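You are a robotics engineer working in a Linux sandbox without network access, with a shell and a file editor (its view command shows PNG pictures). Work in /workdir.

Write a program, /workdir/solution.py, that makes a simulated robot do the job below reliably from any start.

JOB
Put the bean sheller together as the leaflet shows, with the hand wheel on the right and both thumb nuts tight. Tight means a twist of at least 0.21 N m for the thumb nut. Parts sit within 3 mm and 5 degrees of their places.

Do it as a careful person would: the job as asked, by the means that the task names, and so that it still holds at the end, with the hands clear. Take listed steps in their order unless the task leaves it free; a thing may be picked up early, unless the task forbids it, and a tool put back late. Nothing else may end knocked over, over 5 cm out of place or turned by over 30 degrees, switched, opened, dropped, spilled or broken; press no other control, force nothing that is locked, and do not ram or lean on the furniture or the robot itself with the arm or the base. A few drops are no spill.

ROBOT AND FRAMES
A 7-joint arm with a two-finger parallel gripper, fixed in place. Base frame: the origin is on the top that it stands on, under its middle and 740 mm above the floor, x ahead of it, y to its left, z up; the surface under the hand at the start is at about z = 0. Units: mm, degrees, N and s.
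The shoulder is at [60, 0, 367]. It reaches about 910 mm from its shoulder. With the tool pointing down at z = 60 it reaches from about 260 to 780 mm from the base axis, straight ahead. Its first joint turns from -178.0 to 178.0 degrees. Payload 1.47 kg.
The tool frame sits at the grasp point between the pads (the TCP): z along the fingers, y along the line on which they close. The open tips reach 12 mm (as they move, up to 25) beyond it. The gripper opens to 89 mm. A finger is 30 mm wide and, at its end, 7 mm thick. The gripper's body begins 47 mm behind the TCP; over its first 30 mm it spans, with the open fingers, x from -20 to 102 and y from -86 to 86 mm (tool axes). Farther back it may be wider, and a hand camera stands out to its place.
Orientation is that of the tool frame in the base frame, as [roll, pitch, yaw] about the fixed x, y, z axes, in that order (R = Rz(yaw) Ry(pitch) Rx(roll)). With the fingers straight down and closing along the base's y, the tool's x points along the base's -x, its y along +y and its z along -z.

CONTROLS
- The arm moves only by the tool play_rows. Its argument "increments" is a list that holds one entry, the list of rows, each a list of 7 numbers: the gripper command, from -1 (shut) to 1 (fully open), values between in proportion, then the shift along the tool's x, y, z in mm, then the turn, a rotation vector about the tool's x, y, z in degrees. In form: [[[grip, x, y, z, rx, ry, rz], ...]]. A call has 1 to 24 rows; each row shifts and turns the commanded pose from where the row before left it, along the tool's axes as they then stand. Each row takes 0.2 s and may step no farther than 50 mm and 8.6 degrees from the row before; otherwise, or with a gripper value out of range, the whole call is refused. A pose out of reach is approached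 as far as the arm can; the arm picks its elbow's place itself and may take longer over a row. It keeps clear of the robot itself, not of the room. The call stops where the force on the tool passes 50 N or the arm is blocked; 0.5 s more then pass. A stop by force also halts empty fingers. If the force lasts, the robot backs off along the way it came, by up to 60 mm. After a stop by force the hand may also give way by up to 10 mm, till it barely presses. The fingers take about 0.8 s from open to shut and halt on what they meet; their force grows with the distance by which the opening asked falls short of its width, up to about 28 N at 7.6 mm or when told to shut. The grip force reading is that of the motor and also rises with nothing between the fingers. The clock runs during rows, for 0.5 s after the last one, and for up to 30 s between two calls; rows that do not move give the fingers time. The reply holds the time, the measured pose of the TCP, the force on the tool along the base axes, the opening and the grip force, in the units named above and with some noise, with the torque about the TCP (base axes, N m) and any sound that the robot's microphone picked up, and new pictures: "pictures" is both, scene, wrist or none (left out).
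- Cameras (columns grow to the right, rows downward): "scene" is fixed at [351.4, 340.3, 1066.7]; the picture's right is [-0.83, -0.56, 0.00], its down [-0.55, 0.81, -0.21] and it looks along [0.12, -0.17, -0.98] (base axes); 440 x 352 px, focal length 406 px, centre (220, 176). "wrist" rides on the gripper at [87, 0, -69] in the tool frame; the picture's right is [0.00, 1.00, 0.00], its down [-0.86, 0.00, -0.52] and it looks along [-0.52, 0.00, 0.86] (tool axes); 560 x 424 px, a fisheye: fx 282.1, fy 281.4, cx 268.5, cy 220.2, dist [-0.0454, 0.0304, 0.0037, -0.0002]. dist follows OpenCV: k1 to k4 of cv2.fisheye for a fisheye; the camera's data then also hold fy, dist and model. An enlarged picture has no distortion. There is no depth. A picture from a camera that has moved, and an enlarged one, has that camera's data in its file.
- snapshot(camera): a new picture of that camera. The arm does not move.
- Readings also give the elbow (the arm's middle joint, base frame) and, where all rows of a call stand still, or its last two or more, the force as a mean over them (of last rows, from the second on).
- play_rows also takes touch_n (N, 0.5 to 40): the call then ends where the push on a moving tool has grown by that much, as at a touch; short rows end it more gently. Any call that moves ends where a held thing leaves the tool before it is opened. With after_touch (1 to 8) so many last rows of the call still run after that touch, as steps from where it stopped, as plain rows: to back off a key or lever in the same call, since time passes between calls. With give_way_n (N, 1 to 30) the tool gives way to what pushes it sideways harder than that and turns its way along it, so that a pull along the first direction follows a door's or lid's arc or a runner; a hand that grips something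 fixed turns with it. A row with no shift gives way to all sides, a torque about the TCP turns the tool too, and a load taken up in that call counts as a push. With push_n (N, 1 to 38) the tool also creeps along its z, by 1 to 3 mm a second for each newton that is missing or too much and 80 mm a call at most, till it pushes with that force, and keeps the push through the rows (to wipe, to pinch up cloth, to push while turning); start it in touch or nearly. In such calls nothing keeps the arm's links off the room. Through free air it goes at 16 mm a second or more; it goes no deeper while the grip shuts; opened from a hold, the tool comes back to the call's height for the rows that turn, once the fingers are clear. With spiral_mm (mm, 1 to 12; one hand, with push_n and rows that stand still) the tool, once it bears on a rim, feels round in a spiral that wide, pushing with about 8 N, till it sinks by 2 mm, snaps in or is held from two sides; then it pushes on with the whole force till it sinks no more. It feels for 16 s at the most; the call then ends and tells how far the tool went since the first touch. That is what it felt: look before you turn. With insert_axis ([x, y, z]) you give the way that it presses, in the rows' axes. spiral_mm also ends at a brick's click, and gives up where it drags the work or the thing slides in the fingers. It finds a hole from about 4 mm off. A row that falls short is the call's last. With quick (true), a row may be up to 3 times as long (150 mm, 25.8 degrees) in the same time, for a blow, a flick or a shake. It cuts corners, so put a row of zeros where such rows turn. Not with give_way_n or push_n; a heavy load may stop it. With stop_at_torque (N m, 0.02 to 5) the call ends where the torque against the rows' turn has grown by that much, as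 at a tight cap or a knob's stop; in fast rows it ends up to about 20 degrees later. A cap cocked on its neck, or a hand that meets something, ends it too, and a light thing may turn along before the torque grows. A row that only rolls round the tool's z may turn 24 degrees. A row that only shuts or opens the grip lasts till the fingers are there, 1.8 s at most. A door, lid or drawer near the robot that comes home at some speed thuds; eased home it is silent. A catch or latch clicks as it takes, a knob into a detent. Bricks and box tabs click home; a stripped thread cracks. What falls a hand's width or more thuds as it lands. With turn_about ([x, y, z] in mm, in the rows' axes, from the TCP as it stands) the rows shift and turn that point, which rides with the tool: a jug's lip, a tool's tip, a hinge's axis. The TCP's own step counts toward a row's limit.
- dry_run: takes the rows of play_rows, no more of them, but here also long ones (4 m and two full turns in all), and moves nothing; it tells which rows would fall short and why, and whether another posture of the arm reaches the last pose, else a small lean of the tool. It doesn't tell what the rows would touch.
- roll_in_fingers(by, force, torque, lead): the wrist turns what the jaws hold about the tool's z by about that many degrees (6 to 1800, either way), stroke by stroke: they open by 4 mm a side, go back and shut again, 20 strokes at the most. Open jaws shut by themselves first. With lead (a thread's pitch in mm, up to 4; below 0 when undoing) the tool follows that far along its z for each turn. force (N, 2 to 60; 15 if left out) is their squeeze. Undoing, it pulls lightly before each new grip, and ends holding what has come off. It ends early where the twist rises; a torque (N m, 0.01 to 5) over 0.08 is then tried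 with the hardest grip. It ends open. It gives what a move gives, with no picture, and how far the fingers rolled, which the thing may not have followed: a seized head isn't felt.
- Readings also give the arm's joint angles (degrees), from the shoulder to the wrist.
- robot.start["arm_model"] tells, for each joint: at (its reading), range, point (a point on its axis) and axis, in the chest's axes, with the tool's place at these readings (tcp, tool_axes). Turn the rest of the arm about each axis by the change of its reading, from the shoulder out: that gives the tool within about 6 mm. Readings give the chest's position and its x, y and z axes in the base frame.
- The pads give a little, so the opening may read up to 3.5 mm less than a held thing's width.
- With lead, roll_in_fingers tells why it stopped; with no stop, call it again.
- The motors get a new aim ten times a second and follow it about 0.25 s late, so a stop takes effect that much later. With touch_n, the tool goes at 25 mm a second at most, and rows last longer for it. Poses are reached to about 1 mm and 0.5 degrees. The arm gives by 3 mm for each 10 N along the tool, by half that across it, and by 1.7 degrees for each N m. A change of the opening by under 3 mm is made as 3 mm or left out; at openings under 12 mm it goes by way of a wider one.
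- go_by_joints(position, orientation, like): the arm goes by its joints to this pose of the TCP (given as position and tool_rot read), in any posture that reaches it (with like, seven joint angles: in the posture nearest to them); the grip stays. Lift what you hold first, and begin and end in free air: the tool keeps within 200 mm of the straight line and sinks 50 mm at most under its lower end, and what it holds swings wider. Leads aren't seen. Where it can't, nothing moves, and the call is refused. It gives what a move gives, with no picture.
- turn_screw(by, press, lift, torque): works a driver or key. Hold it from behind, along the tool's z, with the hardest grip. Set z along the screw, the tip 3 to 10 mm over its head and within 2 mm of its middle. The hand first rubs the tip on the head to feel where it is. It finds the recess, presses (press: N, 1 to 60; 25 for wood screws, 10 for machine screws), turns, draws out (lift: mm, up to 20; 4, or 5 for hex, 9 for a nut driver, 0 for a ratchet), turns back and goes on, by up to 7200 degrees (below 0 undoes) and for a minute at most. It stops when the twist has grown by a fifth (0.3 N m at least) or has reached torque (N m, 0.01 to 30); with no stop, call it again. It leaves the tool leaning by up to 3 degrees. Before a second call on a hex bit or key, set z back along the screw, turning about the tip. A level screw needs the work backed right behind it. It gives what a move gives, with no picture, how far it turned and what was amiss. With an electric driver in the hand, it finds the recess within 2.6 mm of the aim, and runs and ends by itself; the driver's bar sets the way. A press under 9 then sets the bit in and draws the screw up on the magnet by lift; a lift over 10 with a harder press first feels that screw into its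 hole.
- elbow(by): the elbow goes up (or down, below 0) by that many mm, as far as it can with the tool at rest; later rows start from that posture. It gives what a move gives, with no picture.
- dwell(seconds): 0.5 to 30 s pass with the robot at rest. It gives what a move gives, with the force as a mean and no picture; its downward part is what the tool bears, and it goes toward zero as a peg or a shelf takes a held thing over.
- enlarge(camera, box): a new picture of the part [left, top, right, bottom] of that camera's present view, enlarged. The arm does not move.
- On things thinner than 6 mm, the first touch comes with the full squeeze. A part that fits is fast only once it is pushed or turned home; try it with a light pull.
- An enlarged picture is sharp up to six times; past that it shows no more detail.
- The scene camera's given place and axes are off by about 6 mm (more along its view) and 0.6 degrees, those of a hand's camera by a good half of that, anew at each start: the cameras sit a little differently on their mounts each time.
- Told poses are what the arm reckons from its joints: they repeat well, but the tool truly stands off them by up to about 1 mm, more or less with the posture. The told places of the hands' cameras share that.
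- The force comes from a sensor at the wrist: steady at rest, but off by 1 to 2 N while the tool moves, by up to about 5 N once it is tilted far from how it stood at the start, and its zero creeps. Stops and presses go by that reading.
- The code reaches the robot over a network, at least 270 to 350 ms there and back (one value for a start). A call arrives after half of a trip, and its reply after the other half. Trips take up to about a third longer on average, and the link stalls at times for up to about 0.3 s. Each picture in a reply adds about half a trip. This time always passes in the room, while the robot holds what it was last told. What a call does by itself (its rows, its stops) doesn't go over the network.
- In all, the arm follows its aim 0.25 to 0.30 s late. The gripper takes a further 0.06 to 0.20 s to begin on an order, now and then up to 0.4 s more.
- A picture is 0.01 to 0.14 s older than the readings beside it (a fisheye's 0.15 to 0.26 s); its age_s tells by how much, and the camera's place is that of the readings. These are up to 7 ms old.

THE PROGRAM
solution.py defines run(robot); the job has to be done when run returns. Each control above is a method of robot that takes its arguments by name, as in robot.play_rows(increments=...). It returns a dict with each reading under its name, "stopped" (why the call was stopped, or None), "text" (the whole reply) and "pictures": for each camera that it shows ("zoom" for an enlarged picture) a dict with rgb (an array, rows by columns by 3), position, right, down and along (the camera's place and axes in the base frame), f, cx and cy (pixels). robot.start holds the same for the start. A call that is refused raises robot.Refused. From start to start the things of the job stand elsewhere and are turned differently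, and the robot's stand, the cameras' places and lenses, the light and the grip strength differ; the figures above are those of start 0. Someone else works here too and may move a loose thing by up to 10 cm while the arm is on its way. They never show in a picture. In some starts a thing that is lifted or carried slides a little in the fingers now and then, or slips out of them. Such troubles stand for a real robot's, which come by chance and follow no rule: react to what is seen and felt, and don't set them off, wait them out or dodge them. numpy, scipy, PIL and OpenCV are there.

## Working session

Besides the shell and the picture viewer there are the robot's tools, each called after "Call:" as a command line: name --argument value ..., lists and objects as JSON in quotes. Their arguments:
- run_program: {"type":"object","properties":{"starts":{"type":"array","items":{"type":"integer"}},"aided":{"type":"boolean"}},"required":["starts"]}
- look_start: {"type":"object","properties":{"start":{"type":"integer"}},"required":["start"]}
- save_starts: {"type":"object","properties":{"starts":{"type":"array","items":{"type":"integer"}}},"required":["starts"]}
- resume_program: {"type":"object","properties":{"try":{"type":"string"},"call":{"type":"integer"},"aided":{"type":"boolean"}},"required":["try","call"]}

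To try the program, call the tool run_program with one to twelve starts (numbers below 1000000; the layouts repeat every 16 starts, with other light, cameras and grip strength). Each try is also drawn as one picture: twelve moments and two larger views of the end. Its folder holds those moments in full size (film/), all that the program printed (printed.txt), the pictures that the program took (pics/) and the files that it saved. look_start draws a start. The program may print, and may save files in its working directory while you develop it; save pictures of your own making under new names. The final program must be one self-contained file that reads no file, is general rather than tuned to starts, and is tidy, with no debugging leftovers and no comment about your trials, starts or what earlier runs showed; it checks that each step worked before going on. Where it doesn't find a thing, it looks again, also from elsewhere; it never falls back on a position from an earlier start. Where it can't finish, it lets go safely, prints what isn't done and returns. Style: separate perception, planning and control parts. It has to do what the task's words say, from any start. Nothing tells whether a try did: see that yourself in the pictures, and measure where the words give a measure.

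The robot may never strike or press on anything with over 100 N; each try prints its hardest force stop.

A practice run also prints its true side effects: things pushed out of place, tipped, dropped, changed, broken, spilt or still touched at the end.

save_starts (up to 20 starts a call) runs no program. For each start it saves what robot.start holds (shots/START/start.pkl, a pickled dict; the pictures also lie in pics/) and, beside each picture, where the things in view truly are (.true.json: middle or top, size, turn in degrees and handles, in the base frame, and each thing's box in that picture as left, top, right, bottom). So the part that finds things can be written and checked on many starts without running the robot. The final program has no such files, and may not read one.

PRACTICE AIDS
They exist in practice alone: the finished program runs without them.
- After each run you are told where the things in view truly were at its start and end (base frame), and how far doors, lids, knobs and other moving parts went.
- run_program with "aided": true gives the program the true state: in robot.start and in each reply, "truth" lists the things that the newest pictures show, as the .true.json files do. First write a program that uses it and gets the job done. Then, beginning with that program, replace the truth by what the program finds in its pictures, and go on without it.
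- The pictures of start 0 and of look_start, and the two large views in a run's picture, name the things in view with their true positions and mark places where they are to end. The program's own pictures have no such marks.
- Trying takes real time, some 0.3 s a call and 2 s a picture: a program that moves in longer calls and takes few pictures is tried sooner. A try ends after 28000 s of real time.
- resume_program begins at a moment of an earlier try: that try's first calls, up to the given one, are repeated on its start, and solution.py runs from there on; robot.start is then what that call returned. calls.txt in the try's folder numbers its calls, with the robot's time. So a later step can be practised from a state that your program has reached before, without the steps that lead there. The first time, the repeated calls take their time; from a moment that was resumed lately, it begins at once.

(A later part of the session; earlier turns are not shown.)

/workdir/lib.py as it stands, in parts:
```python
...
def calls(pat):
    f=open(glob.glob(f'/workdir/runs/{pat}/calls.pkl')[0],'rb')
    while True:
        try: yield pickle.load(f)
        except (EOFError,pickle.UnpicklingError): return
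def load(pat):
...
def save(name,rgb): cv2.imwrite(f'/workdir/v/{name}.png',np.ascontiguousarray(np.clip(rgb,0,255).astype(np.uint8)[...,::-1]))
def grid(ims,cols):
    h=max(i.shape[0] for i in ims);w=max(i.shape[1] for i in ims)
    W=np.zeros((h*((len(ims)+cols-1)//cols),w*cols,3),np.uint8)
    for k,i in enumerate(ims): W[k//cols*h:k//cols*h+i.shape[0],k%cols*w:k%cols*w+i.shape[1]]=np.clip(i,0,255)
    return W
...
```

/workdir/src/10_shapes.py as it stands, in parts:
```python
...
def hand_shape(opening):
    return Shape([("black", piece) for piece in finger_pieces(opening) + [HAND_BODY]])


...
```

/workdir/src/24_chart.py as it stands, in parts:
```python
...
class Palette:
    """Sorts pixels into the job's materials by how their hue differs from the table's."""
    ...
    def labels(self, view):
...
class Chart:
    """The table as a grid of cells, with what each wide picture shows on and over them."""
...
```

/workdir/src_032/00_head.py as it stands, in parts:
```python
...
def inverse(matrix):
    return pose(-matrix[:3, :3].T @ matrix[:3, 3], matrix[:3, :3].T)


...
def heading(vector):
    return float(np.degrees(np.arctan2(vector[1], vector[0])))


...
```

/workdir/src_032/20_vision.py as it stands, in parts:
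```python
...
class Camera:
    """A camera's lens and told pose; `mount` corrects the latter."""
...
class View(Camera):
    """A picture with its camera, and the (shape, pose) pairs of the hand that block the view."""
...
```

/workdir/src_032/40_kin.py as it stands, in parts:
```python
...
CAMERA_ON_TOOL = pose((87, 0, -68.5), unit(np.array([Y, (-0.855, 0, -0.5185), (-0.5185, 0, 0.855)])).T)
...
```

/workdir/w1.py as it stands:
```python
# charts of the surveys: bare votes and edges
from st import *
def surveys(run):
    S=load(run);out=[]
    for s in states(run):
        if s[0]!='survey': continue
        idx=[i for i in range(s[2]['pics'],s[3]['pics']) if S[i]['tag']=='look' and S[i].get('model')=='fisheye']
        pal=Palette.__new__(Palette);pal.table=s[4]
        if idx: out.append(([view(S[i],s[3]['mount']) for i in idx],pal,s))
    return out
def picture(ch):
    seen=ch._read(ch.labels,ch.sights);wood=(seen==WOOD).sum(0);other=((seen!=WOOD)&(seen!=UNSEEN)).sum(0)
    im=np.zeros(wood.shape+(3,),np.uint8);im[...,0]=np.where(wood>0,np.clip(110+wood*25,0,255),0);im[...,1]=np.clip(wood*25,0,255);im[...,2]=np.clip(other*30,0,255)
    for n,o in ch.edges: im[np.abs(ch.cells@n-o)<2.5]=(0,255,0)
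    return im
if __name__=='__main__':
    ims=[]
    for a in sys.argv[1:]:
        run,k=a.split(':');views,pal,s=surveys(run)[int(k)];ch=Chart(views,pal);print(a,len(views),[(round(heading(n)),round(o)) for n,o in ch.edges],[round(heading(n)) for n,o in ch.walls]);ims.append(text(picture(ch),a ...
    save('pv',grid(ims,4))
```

View /workdir/runs/037_start227/film.png

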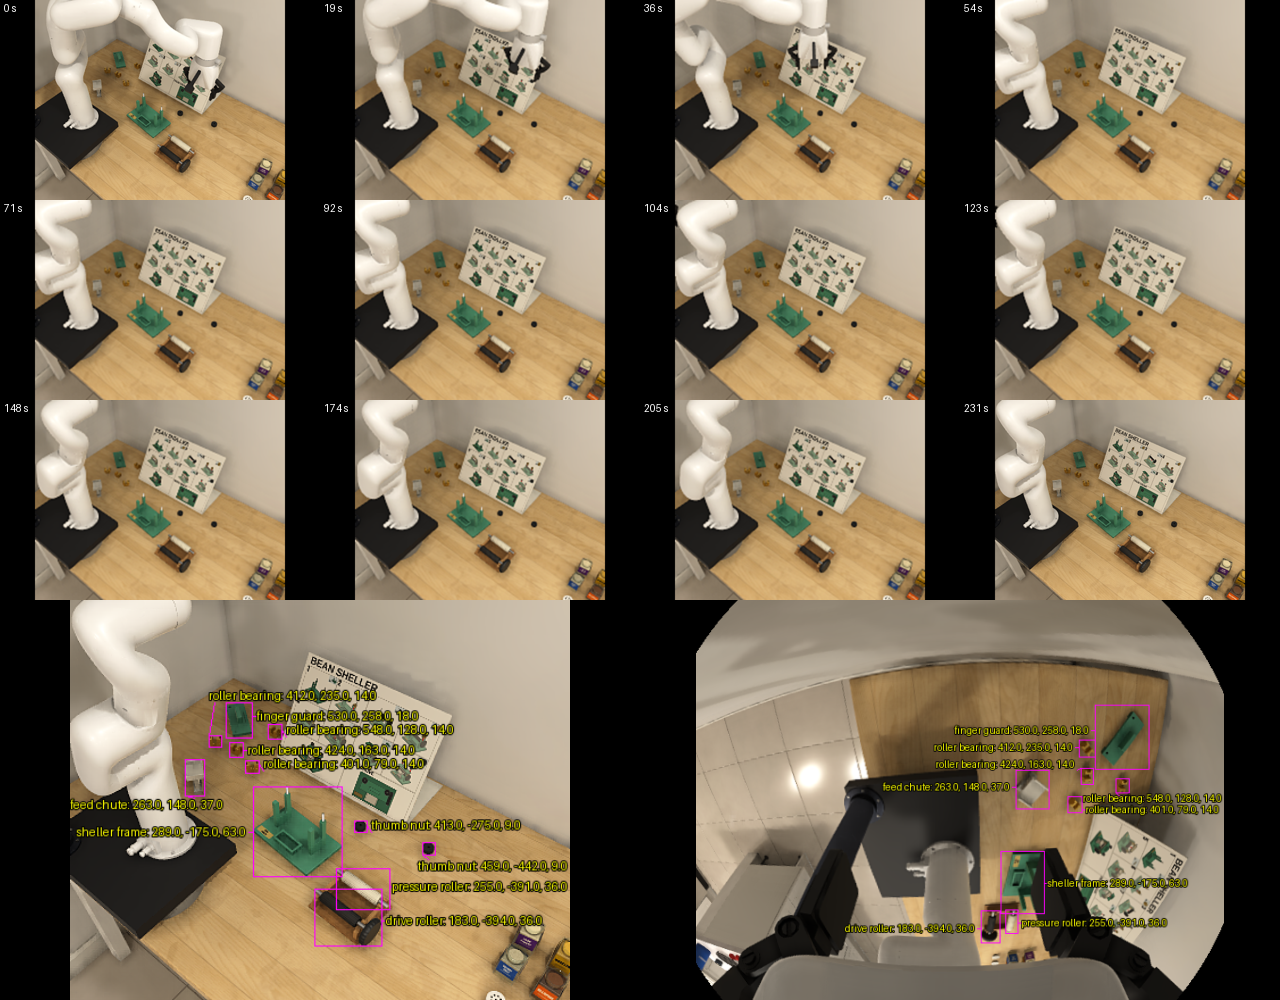

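```bash
cd /workdir && cat runs/037_start227/pics/006_wrist.json; echo; cat > u0.py <<'EOF'
# pictures of an untapped run
from w1 import *
import json,os
from PIL import Image
def pics(run,only=None):
    out=[]
    for f in sorted(glob.glob(f'runs/{run}/pics/*.json'),key=lambda f:int(os.path.basename(f).split('_')[0])):
        n,cam=os.path.basename(f)[:-5].split('_',1)
        if cam=='scene' or (only and not only(int(n))): continue
        d=json.load(open(f));d['rgb']=np.array(Image.open(f[:-5]+'.png').convert('RGB'));d['n']=int(n);d['cam']=cam;out.append(d)
    return out
EOF
grep -n "def view" -A8 *.py | head -30; sed -n 1,80p src/20_vision.py; cat src/40_kin.py
```

```text
{"position": [380.4, -326.0, 467.7], "right": [0.9064, -0.4224, 0.0023], "down": [-0.3625, -0.7749, 0.5178], "along": [-0.2168, -0.4702, -0.8556], "f": 282.1, "cx": 268.5, "cy": 220.2, "fy": 281.4, "dist": [-0.0454, 0.0304, 0.0037, -0.0002], "model": "fisheye", "age_s": 0.205}
ds.py:12:def view_of(p,mount=None): return View(p,mount,[(hand_shape(round(p.get('opening',89))),p['tool'] if 'tool' in p else tool_of(p))])
ds.py-13-def survey_of(name):
ds.py-14-    S=load(name);W=[p for p in S if p.get('model')=='fisheye' and abs(p['position'][2]-469)<8][:8]
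ds.py-15-    return [view_of(p) for p in W],truth_of(W),S
ds.py-16-NAMES=sorted(os.path.basename(os.path.dirname(f)) for f in glob.glob('runs/01[14]_*/shots.pkl')+glob.glob('runs/026_*/shots.pkl'))
ds.py-17-if __name__=='__main__':
ds.py-18-    for n in NAMES:
ds.py-19-        V,T,S=survey_of(n);print(n,len(V),len(T),np.median(V[4].rgb[50:250,150:400].reshape(-1,3),0),end=' | ')
--
st.py:14:def view(p,mount): return View(p,mount,[(hand_shape(round(p['opening'])),p['tool'])])
st.py-15-def six(a,b,axes=np.eye(3),pivot=None):
st.py-16-    d=offset_between(a,b,a[:3,3] if pivot is None else pivot);return np.r_[d[:3]@axes,np.degrees(d[3:]@axes)].round(1)
st.py-17-def fitim(im,w=500,h=400):
st.py-18-    k=min(w/im.shape[1],h/im.shape[0]);return cv2.resize(im,None,fx=k,fy=k,interpolation=cv2.INTER_AREA)
st.py-19-def text(im,t): cv2.putText(im,t,(5,18),0,.5,(255,0,0),2);return im


# --------------------------------------------------------------------------
# Perception: pictures and edge fitting
# --------------------------------------------------------------------------

class Camera:
    """A camera's lens and told pose; `mount` corrects the latter."""

    def __init__(self, picture, mount=None):
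        axes = np.array([picture["right"], picture["down"], picture["along"]], float).T
        self.told = pose(picture["position"], Rotation.from_matrix(axes).as_matrix())
        self.mount = np.eye(4) if mount is None else mount
        self.focal = np.array([picture["f"], picture.get("fy", picture["f"])], float)
        self.centre = np.array([picture["cx"], picture["cy"]], float) - 0.5
        self.fisheye = picture["dist"] if picture.get("model") == "fisheye" else None
        self.size = np.array(picture["rgb"].shape[1::-1])

    @property
    def camera(self):
        return self.told @ self.mount

    def _bend(self, angle):
        return angle * (1 + sum(k * angle ** (2 * i + 2) for i, k in enumerate(self.fisheye)))

    def project(self, points):
        local = carry(inverse(self.camera), points)
        if self.fisheye is None:
            flat = local[..., :2] / np.maximum(local[..., 2:], 1e-3)
        else:
            off_axis = np.maximum(np.linalg.norm(local[..., :2], axis=-1, keepdims=True), 1e-9)
            flat = local[..., :2] / off_axis * self._bend(np.arctan2(off_axis, local[..., 2:]))
        return flat * self.focal + self.centre

    def rays(self, pixels):
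        flat = (np.asarray(pixels, float) - self.centre) / self.focal
        if self.fisheye is None:
            local = unit(np.concatenate([flat, np.ones_like(flat[..., :1])], -1))
        else:
            angles = np.linspace(0, 1.6, 400)
            angle = np.interp(np.linalg.norm(flat, axis=-1, keepdims=True), self._bend(angles), angles)
            local = np.concatenate([unit(flat) * np.sin(angle), np.cos(angle)], -1)
        return local @ self.camera[:3, :3].T

    def on_level(self, pixels, height):
        """Where the pixels' rays meet the level plane at that height."""
        eye, rays = self.camera[:3, 3], self.rays(pixels)
        return eye + rays * ((height - eye[2]) / np.minimum(rays[..., 2:], -1e-3))

    def shows(self, pixels, border=0):
        return ((pixels >= border) & (pixels <= self.size - 1 - border)).all(-1)

    def pixels_per_mm(self, point):
        return self.focal[0] / np.linalg.norm(point - self.camera[:3, 3])

    def resized(self, factor):
        """The same camera with fewer or more pixels."""
        other = copy.copy(self)
        other.size = np.round(self.size * factor).astype(int)
        factors = other.size / self.size
        other.focal, other.centre = self.focal * factors, (self.centre + 0.5) * factors - 0.5
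        return other


class View(Camera):
    """A picture with its camera, and the (shape, pose) pairs of the hand that block the view."""

    def __init__(self, picture, mount=None, hidden_by=()):
        super().__init__(picture, mount)
        self.rgb = picture["rgb"]
        self.hidden_by = list(hidden_by)
        self.smooth = cv2.GaussianBlur(self.rgb.astype(np.float32), (0, 0), 0.9)
        self.edge_fields = {}

    def sample(self, pixels, image=None):
        pixels = pixels.astype(np.float32)
        return cv2.remap(self.smooth if image is None else image, pixels[..., 0], pixels[..., 1],
                         cv2.INTER_LINEAR, borderMode=cv2.BORDER_REPLICATE)

    @cached_property


# --------------------------------------------------------------------------
# Planning: the arm's kinematics
# --------------------------------------------------------------------------

SHOULDER = np.array([60.0, 0, 367])
JOINT_POINTS = SHOULDER + np.array([(0, 0, 0), (0, 0, 0), (0, 0, 293), (52.5, 0, 293), (-25, 0, 635.5),
                                    (-25, 0, 635.5), (-101, 0, 732.5)])
JOINT_AXES = np.array([Z, Y, Z, Y, Z, Y, Z])
JOINT_LOW = np.array([-165, -110, -165, 4, -168, -88, -166])
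JOINT_HIGH = np.array([165, 112, 165, 179, 168, 168, 166])
ARM_BALLS = [(3, (52.5, 0, 293), 75), (4, (-25, 0, 380), 60), (4, (-25, 0, 470), 55), (5, (-25, 0, 560), 70),
             (5, (-25, 0, 635.5), 80), (6, (-101, 0, 635.5), 65)]
TOOL_AT_ZERO = pose(SHOULDER + (-101, 0, 882.3), np.diag([-1.0, -1, 1]))
POINTING_DOWN = pose(rotation=np.diag([-1.0, 1, -1]))
CAMERA_ON_TOOL = pose((87, 0, -68.5), unit(np.array([Y, (-0.855, 0, -0.5185), (-0.5185, 0, 0.855)])).T)


def forward(joints):
    """The tool's pose for seven joint angles, and the centres of the balls that stand for the arm."""
    links = [np.eye(4)]
    for point, axis, angle in zip(JOINT_POINTS, JOINT_AXES, joints):
        links.append(links[-1] @ pose(point) @ turn(axis, angle) @ pose(-point))
    balls = [carry(links[link], SHOULDER + point) for link, point, _ in ARM_BALLS]
    return links[-1] @ TOOL_AT_ZERO, np.array(balls)


def postures(tool):
    """Joint angles that reach a pose, one set for each of many angles of the last joint."""
    tool_x, tool_y, along = tool[:3, :3].T
    on_axis = tool[:3, 3] - 246.8 * along
    outward = on_axis - SHOULDER
    in_plane = np.arctan2(-(outward @ tool_y), outward @ tool_x)
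    last = np.tile(in_plane + np.radians(np.arange(-180, 180, 1.5)), 2)
    branch = np.repeat([1, -1], len(last) // 2)[:, None]
    offset = np.cos(last)[:, None] * tool_x - np.sin(last)[:, None] * tool_y
    sixth_axis = np.cross(offset, along)
    to_wrist = outward - 76 * offset
    span = np.linalg.norm(to_wrist, axis=1)
    upper, lower = np.hypot(293, 52.5), np.hypot(342.5, 77.5)
    with np.errstate(invalid="ignore"):
        fourth = (np.arccos((span ** 2 - upper ** 2 - lower ** 2) / (2 * upper * lower))
                  + np.arctan2(52.5, 293) + np.arctan2(77.5, 342.5))
        cos4, sin4 = np.cos(fourth)[:, None], np.sin(fourth)[:, None]
        across, ahead = 52.5 * cos4 - 293 * sin4 - 77.5, 52.5 * sin4 + 293 * cos4 + 342.5
        flat = to_wrist - sixth_axis * np.einsum("ij,ij->i", to_wrist, sixth_axis)[:, None]
        share = ahead / np.linalg.norm(flat, axis=1, keepdims=True)
        fifth_axis = unit(flat) * share + np.cross(sixth_axis, unit(flat)) * branch * np.sqrt(1 - share ** 2)
    forearm_x = (to_wrist - fifth_axis * ahead) / across
    fourth_axis = np.cross(fifth_axis, forearm_x)
    third_axis = fifth_axis * cos4 - forearm_x * sin4

    def swing(start, end, axis):
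        return np.arctan2((np.cross(start, end) * axis).sum(-1), (start * end).sum(-1))

    lean = np.where((np.cross(Z, third_axis) * fourth_axis).sum(1) >= 0, 1, -1)
    second_axis = unit(np.cross(Z, third_axis)) * lean[:, None]
    joints = wrap(np.degrees(np.stack([
        swing(Y, second_axis, Z), swing(Z, third_axis, second_axis), swing(second_axis, fourth_axis, third_axis),
        fourth, swing(fourth_axis, sixth_axis, fifth_axis), swing(fifth_axis, along, sixth_axis), last], 1)))
    return joints[((joints >= JOINT_LOW) & (joints <= JOINT_HIGH)).all(1)]


def awkwardness(joints):
    """How far postures are from the plain one: elbow up, wrist unturned, joints off their limits."""
    joints = np.atleast_2d(joints)
    room = np.minimum(joints - JOINT_LOW, JOINT_HIGH - joints)
    return ((joints[:, 2] / 25) ** 2 + np.minimum((joints[:, 4] / 45) ** 2, 5)
            + (np.maximum(1 - room / 12, 0) ** 2).sum(1) + 0.3 * (joints[:, 6] / 150) ** 2)


def posture(tool, near=None):
    """The best joint angles for a pose, or those nearest to given ones; None if out of reach."""
    options = postures(tool)
    if not len(options):
        return None
    cost = awkwardness(options) if near is None else ((options - near) ** 2).sum(1)
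    return options[cost.argmin()]


def posture_change(start, end):
    """The largest turn of a link between two postures; an upright upper arm has its two turns in common."""
    change, lean = end - start, np.radians(start[1] + end[1]) / 2
    return np.abs([change[0] + change[2] * np.cos(lean), change[1], change[2] * np.sin(lean), *change[3:]]).max()
```

```bash
cd /workdir && cat runs/036_start219/printed.txt; wc -l runs/036_start219/calls.txt; ls runs/036_start219/pics | wc -l; cat src/10_shapes.py
```

```text
right lower bearing: the fingers missed the bearing
left thumb nut: the thumb nut does not go in
The bean sheller is assembled and both thumb nuts are tight.
966 runs/036_start219/calls.txt
332


# --------------------------------------------------------------------------
# The shapes of the parts and of the robot
# --------------------------------------------------------------------------

# In the frame's own axes x runs along the rollers to the hand wheel, y to the back.
BASE_TOP, SOCKET_FLOOR, SLOT_FLOOR, POST_TOP, NUT_FLOOR, STUD_TOP = 13.1, 14.0, 43.8, 101.2, 113.0, 125.0
POST_X, SLOT_Y, STUD_Y, SOCKET_Y = 60.5, 10.2, 30.0, -30.1
BEARING_HEIGHT, SHAFT_HEIGHT = 28.0, 19.5
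GUARD_TOP, GUARD_HOLE_Y = 13.7, 17.1


def frame_shape():
    pieces = [("green", box((-95, 95), (-60, 60), (0, BASE_TOP)))]
    for side in (-1, 1):
        x = (side * POST_X - 4.9, side * POST_X + 4.9)
        pieces.append(("green", box(x, (SLOT_Y - 25.1, SLOT_Y + 25.1), (BASE_TOP, SLOT_FLOOR))))
        for way in (-1, 1):
            post = [(12.5, SLOT_FLOOR), (25.1, SLOT_FLOOR), (25.1, POST_TOP), (14.5, POST_TOP), (12.5, POST_TOP - 3)]
            pieces.append(("green", prism(x, [(SLOT_Y + way * y, z) for y, z in post])))
        stud = lathe([(POST_TOP, 3), (STUD_TOP - 1, 3), (STUD_TOP, 2)], "z", 12)
        pieces.append(("steel", stud + (side * POST_X, STUD_Y, 0)))
        pieces.append(("green", box((side * 29, side * 34), (SOCKET_Y - 17, SOCKET_Y + 17), (BASE_TOP, 26.6))))
        pieces.append(("green", box((-29, 29), (SOCKET_Y + side * 12, SOCKET_Y + side * 17), (BASE_TOP, 26.6))))
    label = box((-89.9, -43.3), (-52.3, -36.2), (BASE_TOP,))[[0, 1, 3, 2]]
    return Shape(pieces, [label])


def bearing_shape():
    pieces = []
    for x, wide, foot in (((-9.55, -5.6), 17.1, 12.5), ((5.6, 9.55), 17.1, 12.5), ((-5.6, 5.6), 12.05, 11.7)):
        pieces.append(("brass", prism(x, [(-foot, 0), (foot, 0), (wide, 14), (-wide, 14)])))
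        for way in (-1, 1):
            ear = [(5.5, 14), (wide, 14), (wide, BEARING_HEIGHT), (7, BEARING_HEIGHT), (5.5, BEARING_HEIGHT - 2)]
            pieces.append(("brass", prism(x, [(way * y, z) for y, z in ear])))
    return Shape(pieces)


def roller_shape(colour, wheel):
    pieces = [("steel", lathe([(-72, 5), (74 if wheel else 72, 5)], "x", 12)),
              (colour, lathe([(-50, 11.6), (-48, 13.55), (48, 13.55), (50, 11.6)], "x", 24))]
    if wheel:
        pieces.append(("black", lathe([(74, 29.5), (76.4, 31.9), (85.6, 31.9), (88, 29.5)], "x")))
    return Shape(pieces)


def chute_shape():
    pieces = [box((-28, 28), (-11.1, 11.1), (0, 13.6)), box((-19.7, 19.7), (-6.1, 6.1), (13.6, 58)),
              box((-30.1, 30.1), (-22.1, 22.1), (58, 61))]
    pieces += [box((side * 26.2, side * 30.1), (-22.1, 22.1), (61, 73)) for side in (-1, 1)]
    return Shape([("grey", piece) for piece in pieces])


def guard_shape():
    pieces = [box((-72, 72), (-27.5, 27.5), (7, GUARD_TOP)), box((-27.6, 27.6), (-9.6, 4.6), (GUARD_TOP, 36))]
    pieces += [box((side * 50.8, side * 70), (-26, 26), (0, 7)) for side in (-1, 1)]
    holes = [circle((side * POST_X, GUARD_HOLE_Y, GUARD_TOP), 3.7) for side in (-1, 1)]
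    return Shape([("green", piece) for piece in pieces], holes)


def nut_shape():
    return Shape([("black", lathe([(5.8, 13.95), (18, 13.95)], "z")), ("black", lathe([(0, 8), (5.8, 8)], "z", 20))],
                 [circle((0, 0, 18), 3.4)])


def rest_shape():
    pieces = [box((-70, 70), (-62, 62), (0, 4))]
    for side in (-1, 1):
        x = (side * 53, side * 63)
        pieces.append(box(x, (-54, 54), (4, 31)))
        pieces += [box(x, (y - 3, y + 3), (31, 39)) for y in (-45.5, -26.5, 26.5, 45.5)]
    return Shape([("brown", piece) for piece in pieces])


def leaflet_shape():
    return Shape([("white", prism((-210, 210), [(-96.5, 2), (-94, 0), (57, 263), (54.5, 265)])),
                  ("white", box((-210, 210), (-96.5, 96.5), (0, 3)))])


def tip_reach(opening):
    """How far the finger tips stand beyond the TCP; the linkage swings them forward as they close."""
    return float(np.sqrt(54.7 ** 2 - (opening / 2 - 7.5) ** 2) - 29.2)


def finger_pieces(opening):
    half, tip = opening / 2, tip_reach(opening)
    link = [(half + 6, tip - 42), (half + 16, tip - 38), (half + 36, tip - 58), (min(half + 52, 87), tip - 70),
            (min(half + 52, 87), tip - 82), (50, -92), (12, -47)]
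    pieces = []
    for side in (-1, 1):
        pieces += [box((-15.5, 15.5), (side * half, side * (half + 7)), (tip - 42, tip)),
                   box((-8.5, 8.5), (side * (half + 7), side * (half + 13.5)), (tip - 45, tip - 9)),
                   prism((-15, 15), [(side * y, z) for y, z in link])]
    return pieces


@lru_cache(maxsize=None)
def hand_shape(opening):
    return Shape([("black", piece) for piece in finger_pieces(opening) + [HAND_BODY]])


HAND_BODY = np.vstack([box((-22, 22), (-51, 51), (-47,)), box((-37, 37), (-51, 51), (-130, -150))])
HAND_FITTINGS = [box((-59, -30), (-19, 19), (-122, -82)), box((72, 114), (-20, 20), (-106, -62)),
                 np.vstack([box((30,), (-8, 8), (-136, -112)), box((80,), (-8, 8), (-106, -84))]),
                 lathe([(-290, 48), (-150, 48)], "z", 12)]
STAND = Shape([("black", box((-139, 139), (-137, 214), (68, 101))),
               ("grey", lathe([(0, 125), (68, 125)], "z", 16)),
               ("black", lathe([(101, 48), (1100, 48)], "z", 12) + (-100, 165, 0))])
ARM_BASE = Shape([("white", lathe([(101, 68), (430, 68)], "z", 16) + (60, 0, 0))])
ROBOT_BASE = [(STAND, np.eye(4)), (ARM_BASE, np.eye(4))]
```

View /workdir/runs/036_start219/film.png

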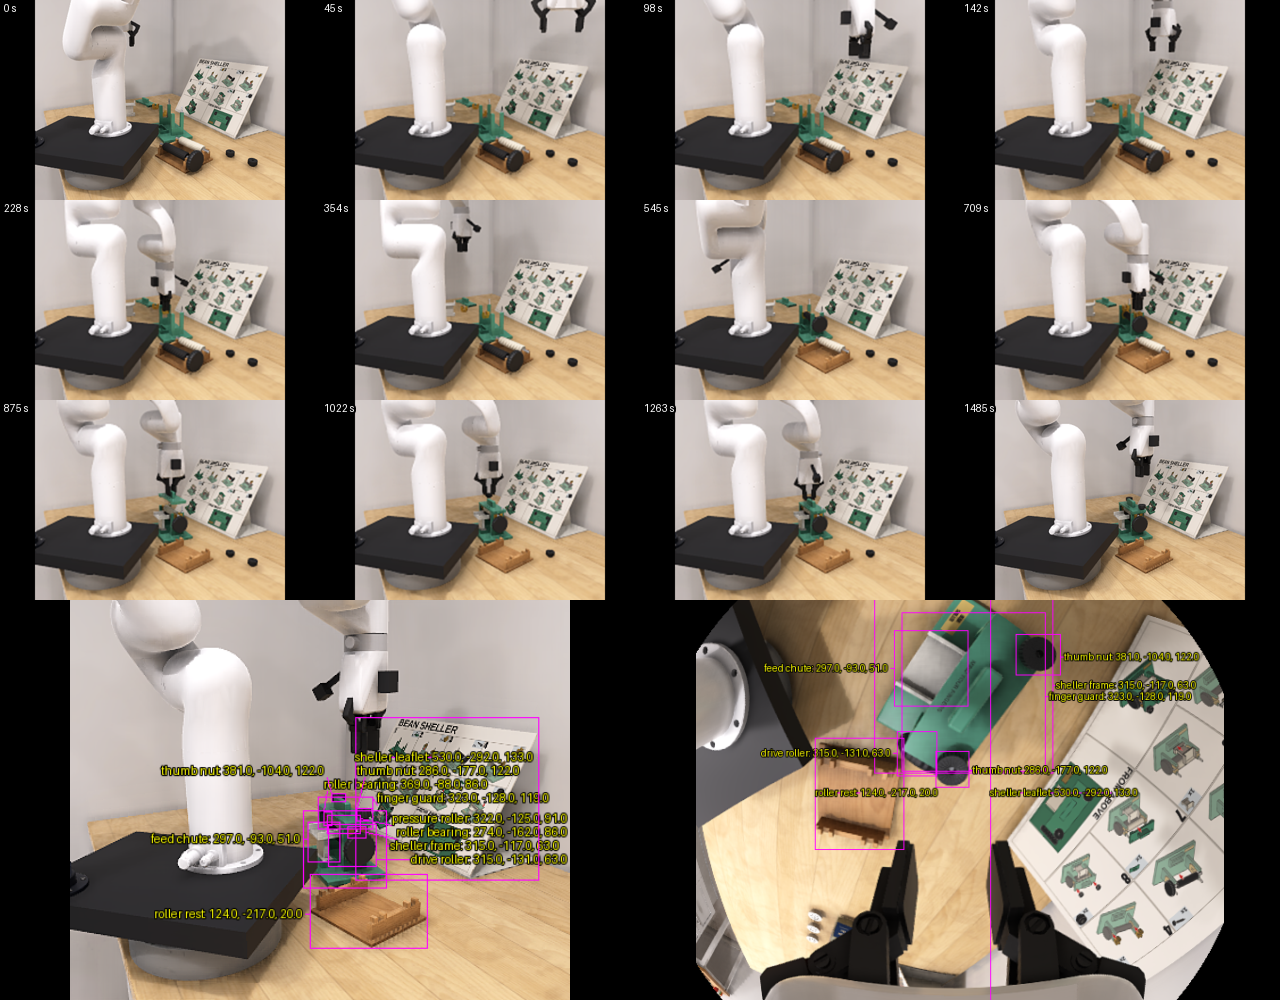

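```bash
cd /workdir && cat >> u0.py <<'EOF'
def V(d,opening=89,mount=None):
    c=Camera(d);return View(d,mount,[(hand_shape(opening),c.told@inverse(CAMERA_ON_TOOL))])
COL=np.array([(190,140,80),(0,160,90),(255,220,0),(120,60,20),(0,0,0),(230,230,255),(255,0,255),(60,60,140)],np.uint8)
EOF
cat > u1.py <<'EOF'
from u0 import *
P_=pics(sys.argv[1],lambda n:0<n<16);vs=[V(d) for d in P_[:3]]
pal=Palette(vs);ch=Chart(vs,pal);print(pal.table,[(round(heading(n)),round(o)) for n,o in ch.edges],[round(heading(n)) for n,o in ch.walls])
save('pv',np.vstack([grid([v.rgb for v in vs],3),grid([COL[pal.labels(v)] for v in vs],3),grid([picture(ch),np.zeros((500,1680-400,3))],2)[:,:1680]]))
EOF
python3 u1.py 037_start227
```

```text
[ 0.22 -0.44] [(90, -1000), (180, -676), (-90, -420), (0, -112)] [180]
```

View /workdir/v/pv.png

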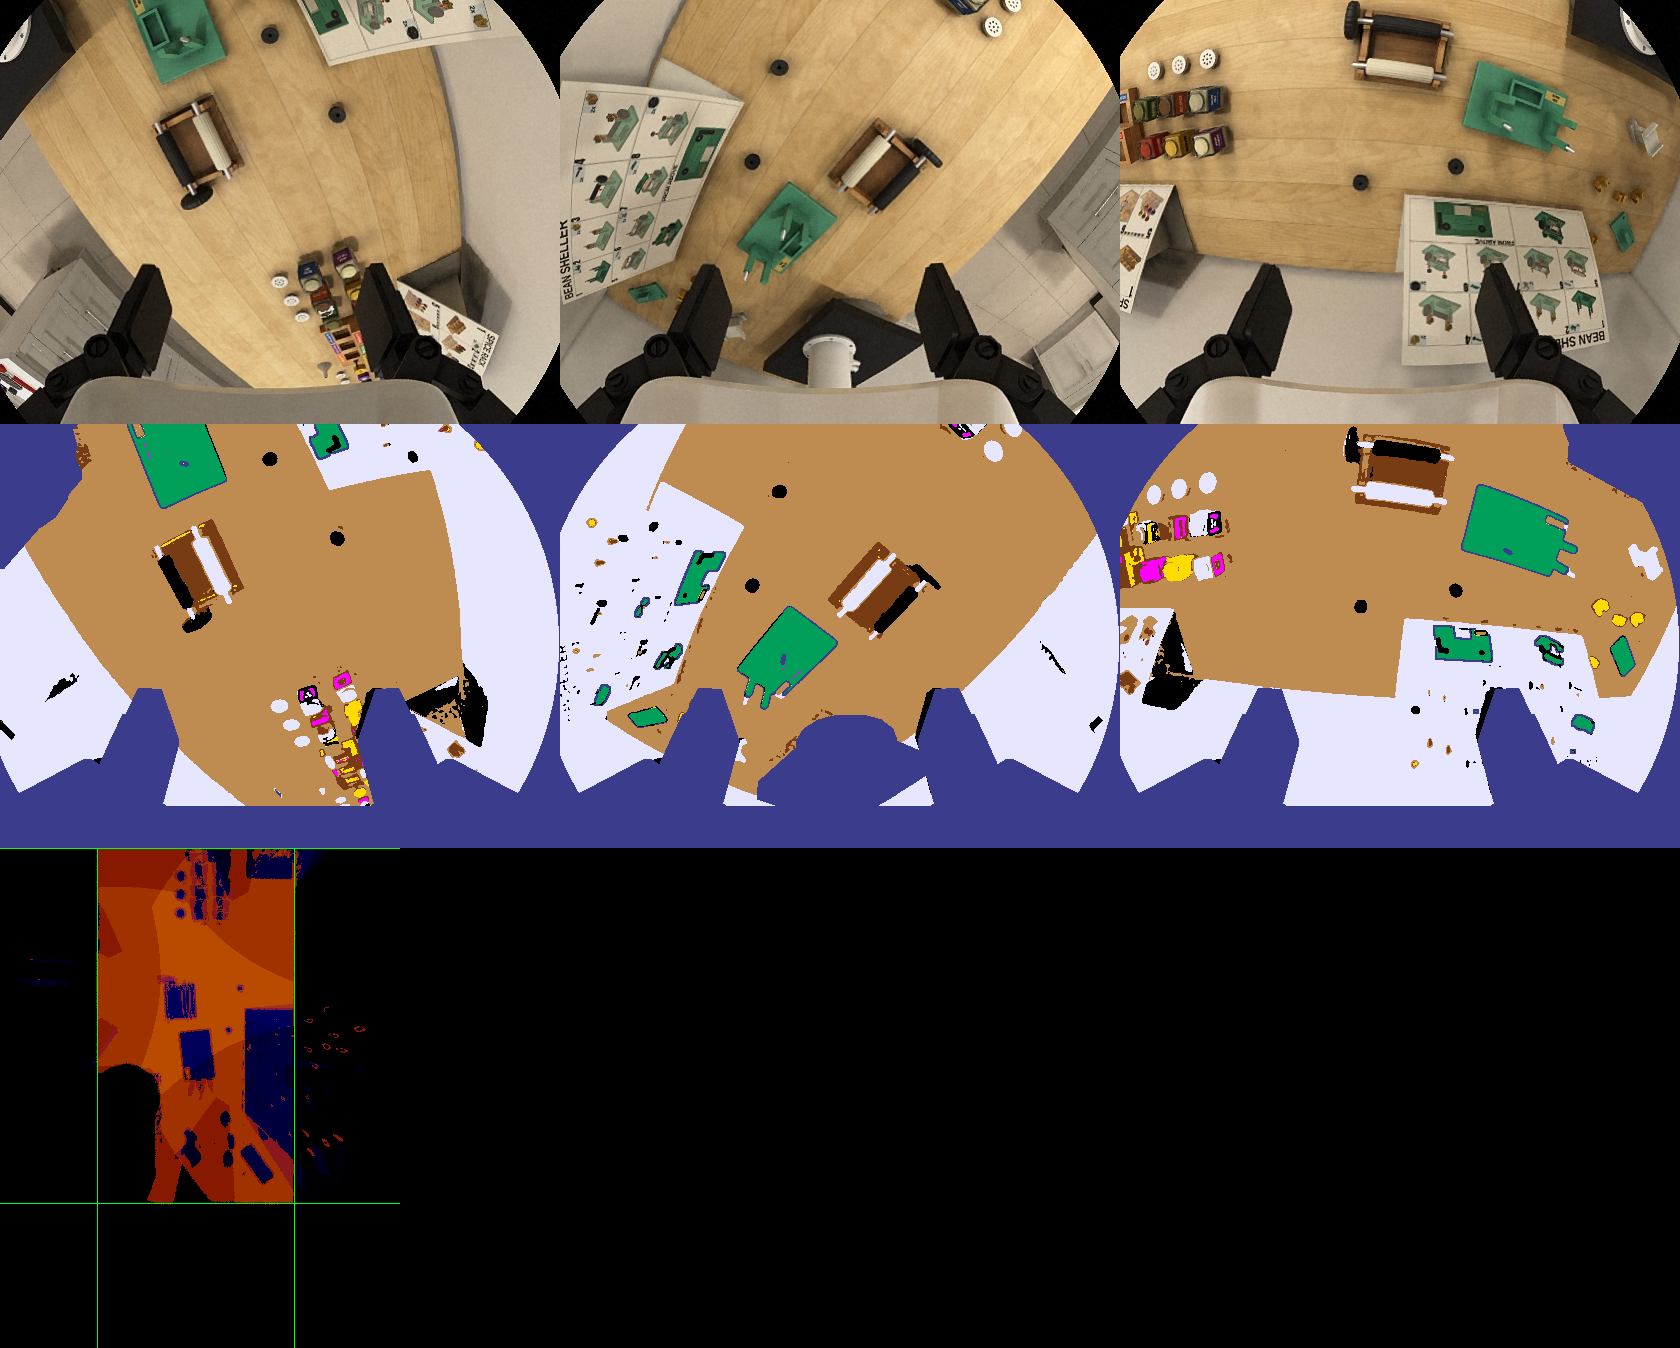

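```bash
cd /workdir && cat > u2.py <<'EOF'
from u0 import *
run=sys.argv[1];lo,hi=int(sys.argv[2]),int(sys.argv[3])
L=[l.split() for l in open(f'runs/{run}/calls.txt')]
P_=[d for d in pics(run) if d['n']>0];k=0;t0=0;out=[]
for n,t,_,name in L:
    s=f"{n}:{name[:4]}{float(t)-t0:.1f}";t0=float(t)
    if name in('snapshot','enlarge'):
        d=P_[k];k+=1;s+=f"[{d['n']} {np.round(d['position']).astype(int).tolist()}]"
    if lo<=int(n)<=hi: out.append(s)
print(' '.join(out))
EOF
python3 u2.py 036_start219 1 60; python3 u1.py 036_start219
```

```text
1:play0.9 2:play1.3 3:go_b1.5 4:dwel1.4 5:snap0.3[6 [296, 135, 469]] 6:go_b3.5 7:dwel1.4 8:snap0.3[10 [445, 157, 468]] 9:go_b3.6 10:dwel1.4 11:snap0.3[14 [386, 17, 469]] 12:go_b3.0 13:dwel1.3 14:snap0.3[17 [120, 385, 468]] 15:go_b2.5 16:dwel1.4 17:snap0.2[21 [272, 328, 468]] 18:go_b1.8 19:dwel1.3 20:snap0.4[24 [386, 213, 468]] 21:go_b2.5 22:dwel1.3 23:snap0.3[28 [446, 62, 468]] 24:go_b1.8 25:dwel1.4 26:snap0.3[32 [437, -100, 468]] 27:go_b1.9 28:dwel1.3 29:snap0.3[35 [364, -245, 468]] 30:go_b2.6 31:dwel1.3 32:snap0.4[39 [238, -346, 469]] 33:go_b1.7 34:dwel1.3 35:snap0.3[43 [82, -389, 469]] 36:go_b2.0 37:dwel1.3 38:snap0.3[46 [-78, -365, 468]] 39:go_b6.4 40:go_b2.0 41:dwel1.2 42:enla0.4[52 [439, -172, 399]] 43:go_b4.4 44:dwel1.4 45:enla0.3[56 [287, -190, 398]] 46:go_b3.6 47:dwel1.3 48:enla0.3[60 [436, -179, 398]] 49:go_b3.7 50:dwel1.3 51:enla0.3[64 [351, -55, 398]] 52:go_b7.0 53:go_b2.2 54:dwel1.3 55:enla0.3[69 [734, 124, 399]] 56:go_b2.8 57:go_b2.8 58:dwel1.3 59:enla0.3[74 [140, -410, 398]] 60:go_b3.3
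[ 0.18 -0.29] [(45, -286), (135, -676), (-135, -727), (-45, -116)] [135, -135]
```

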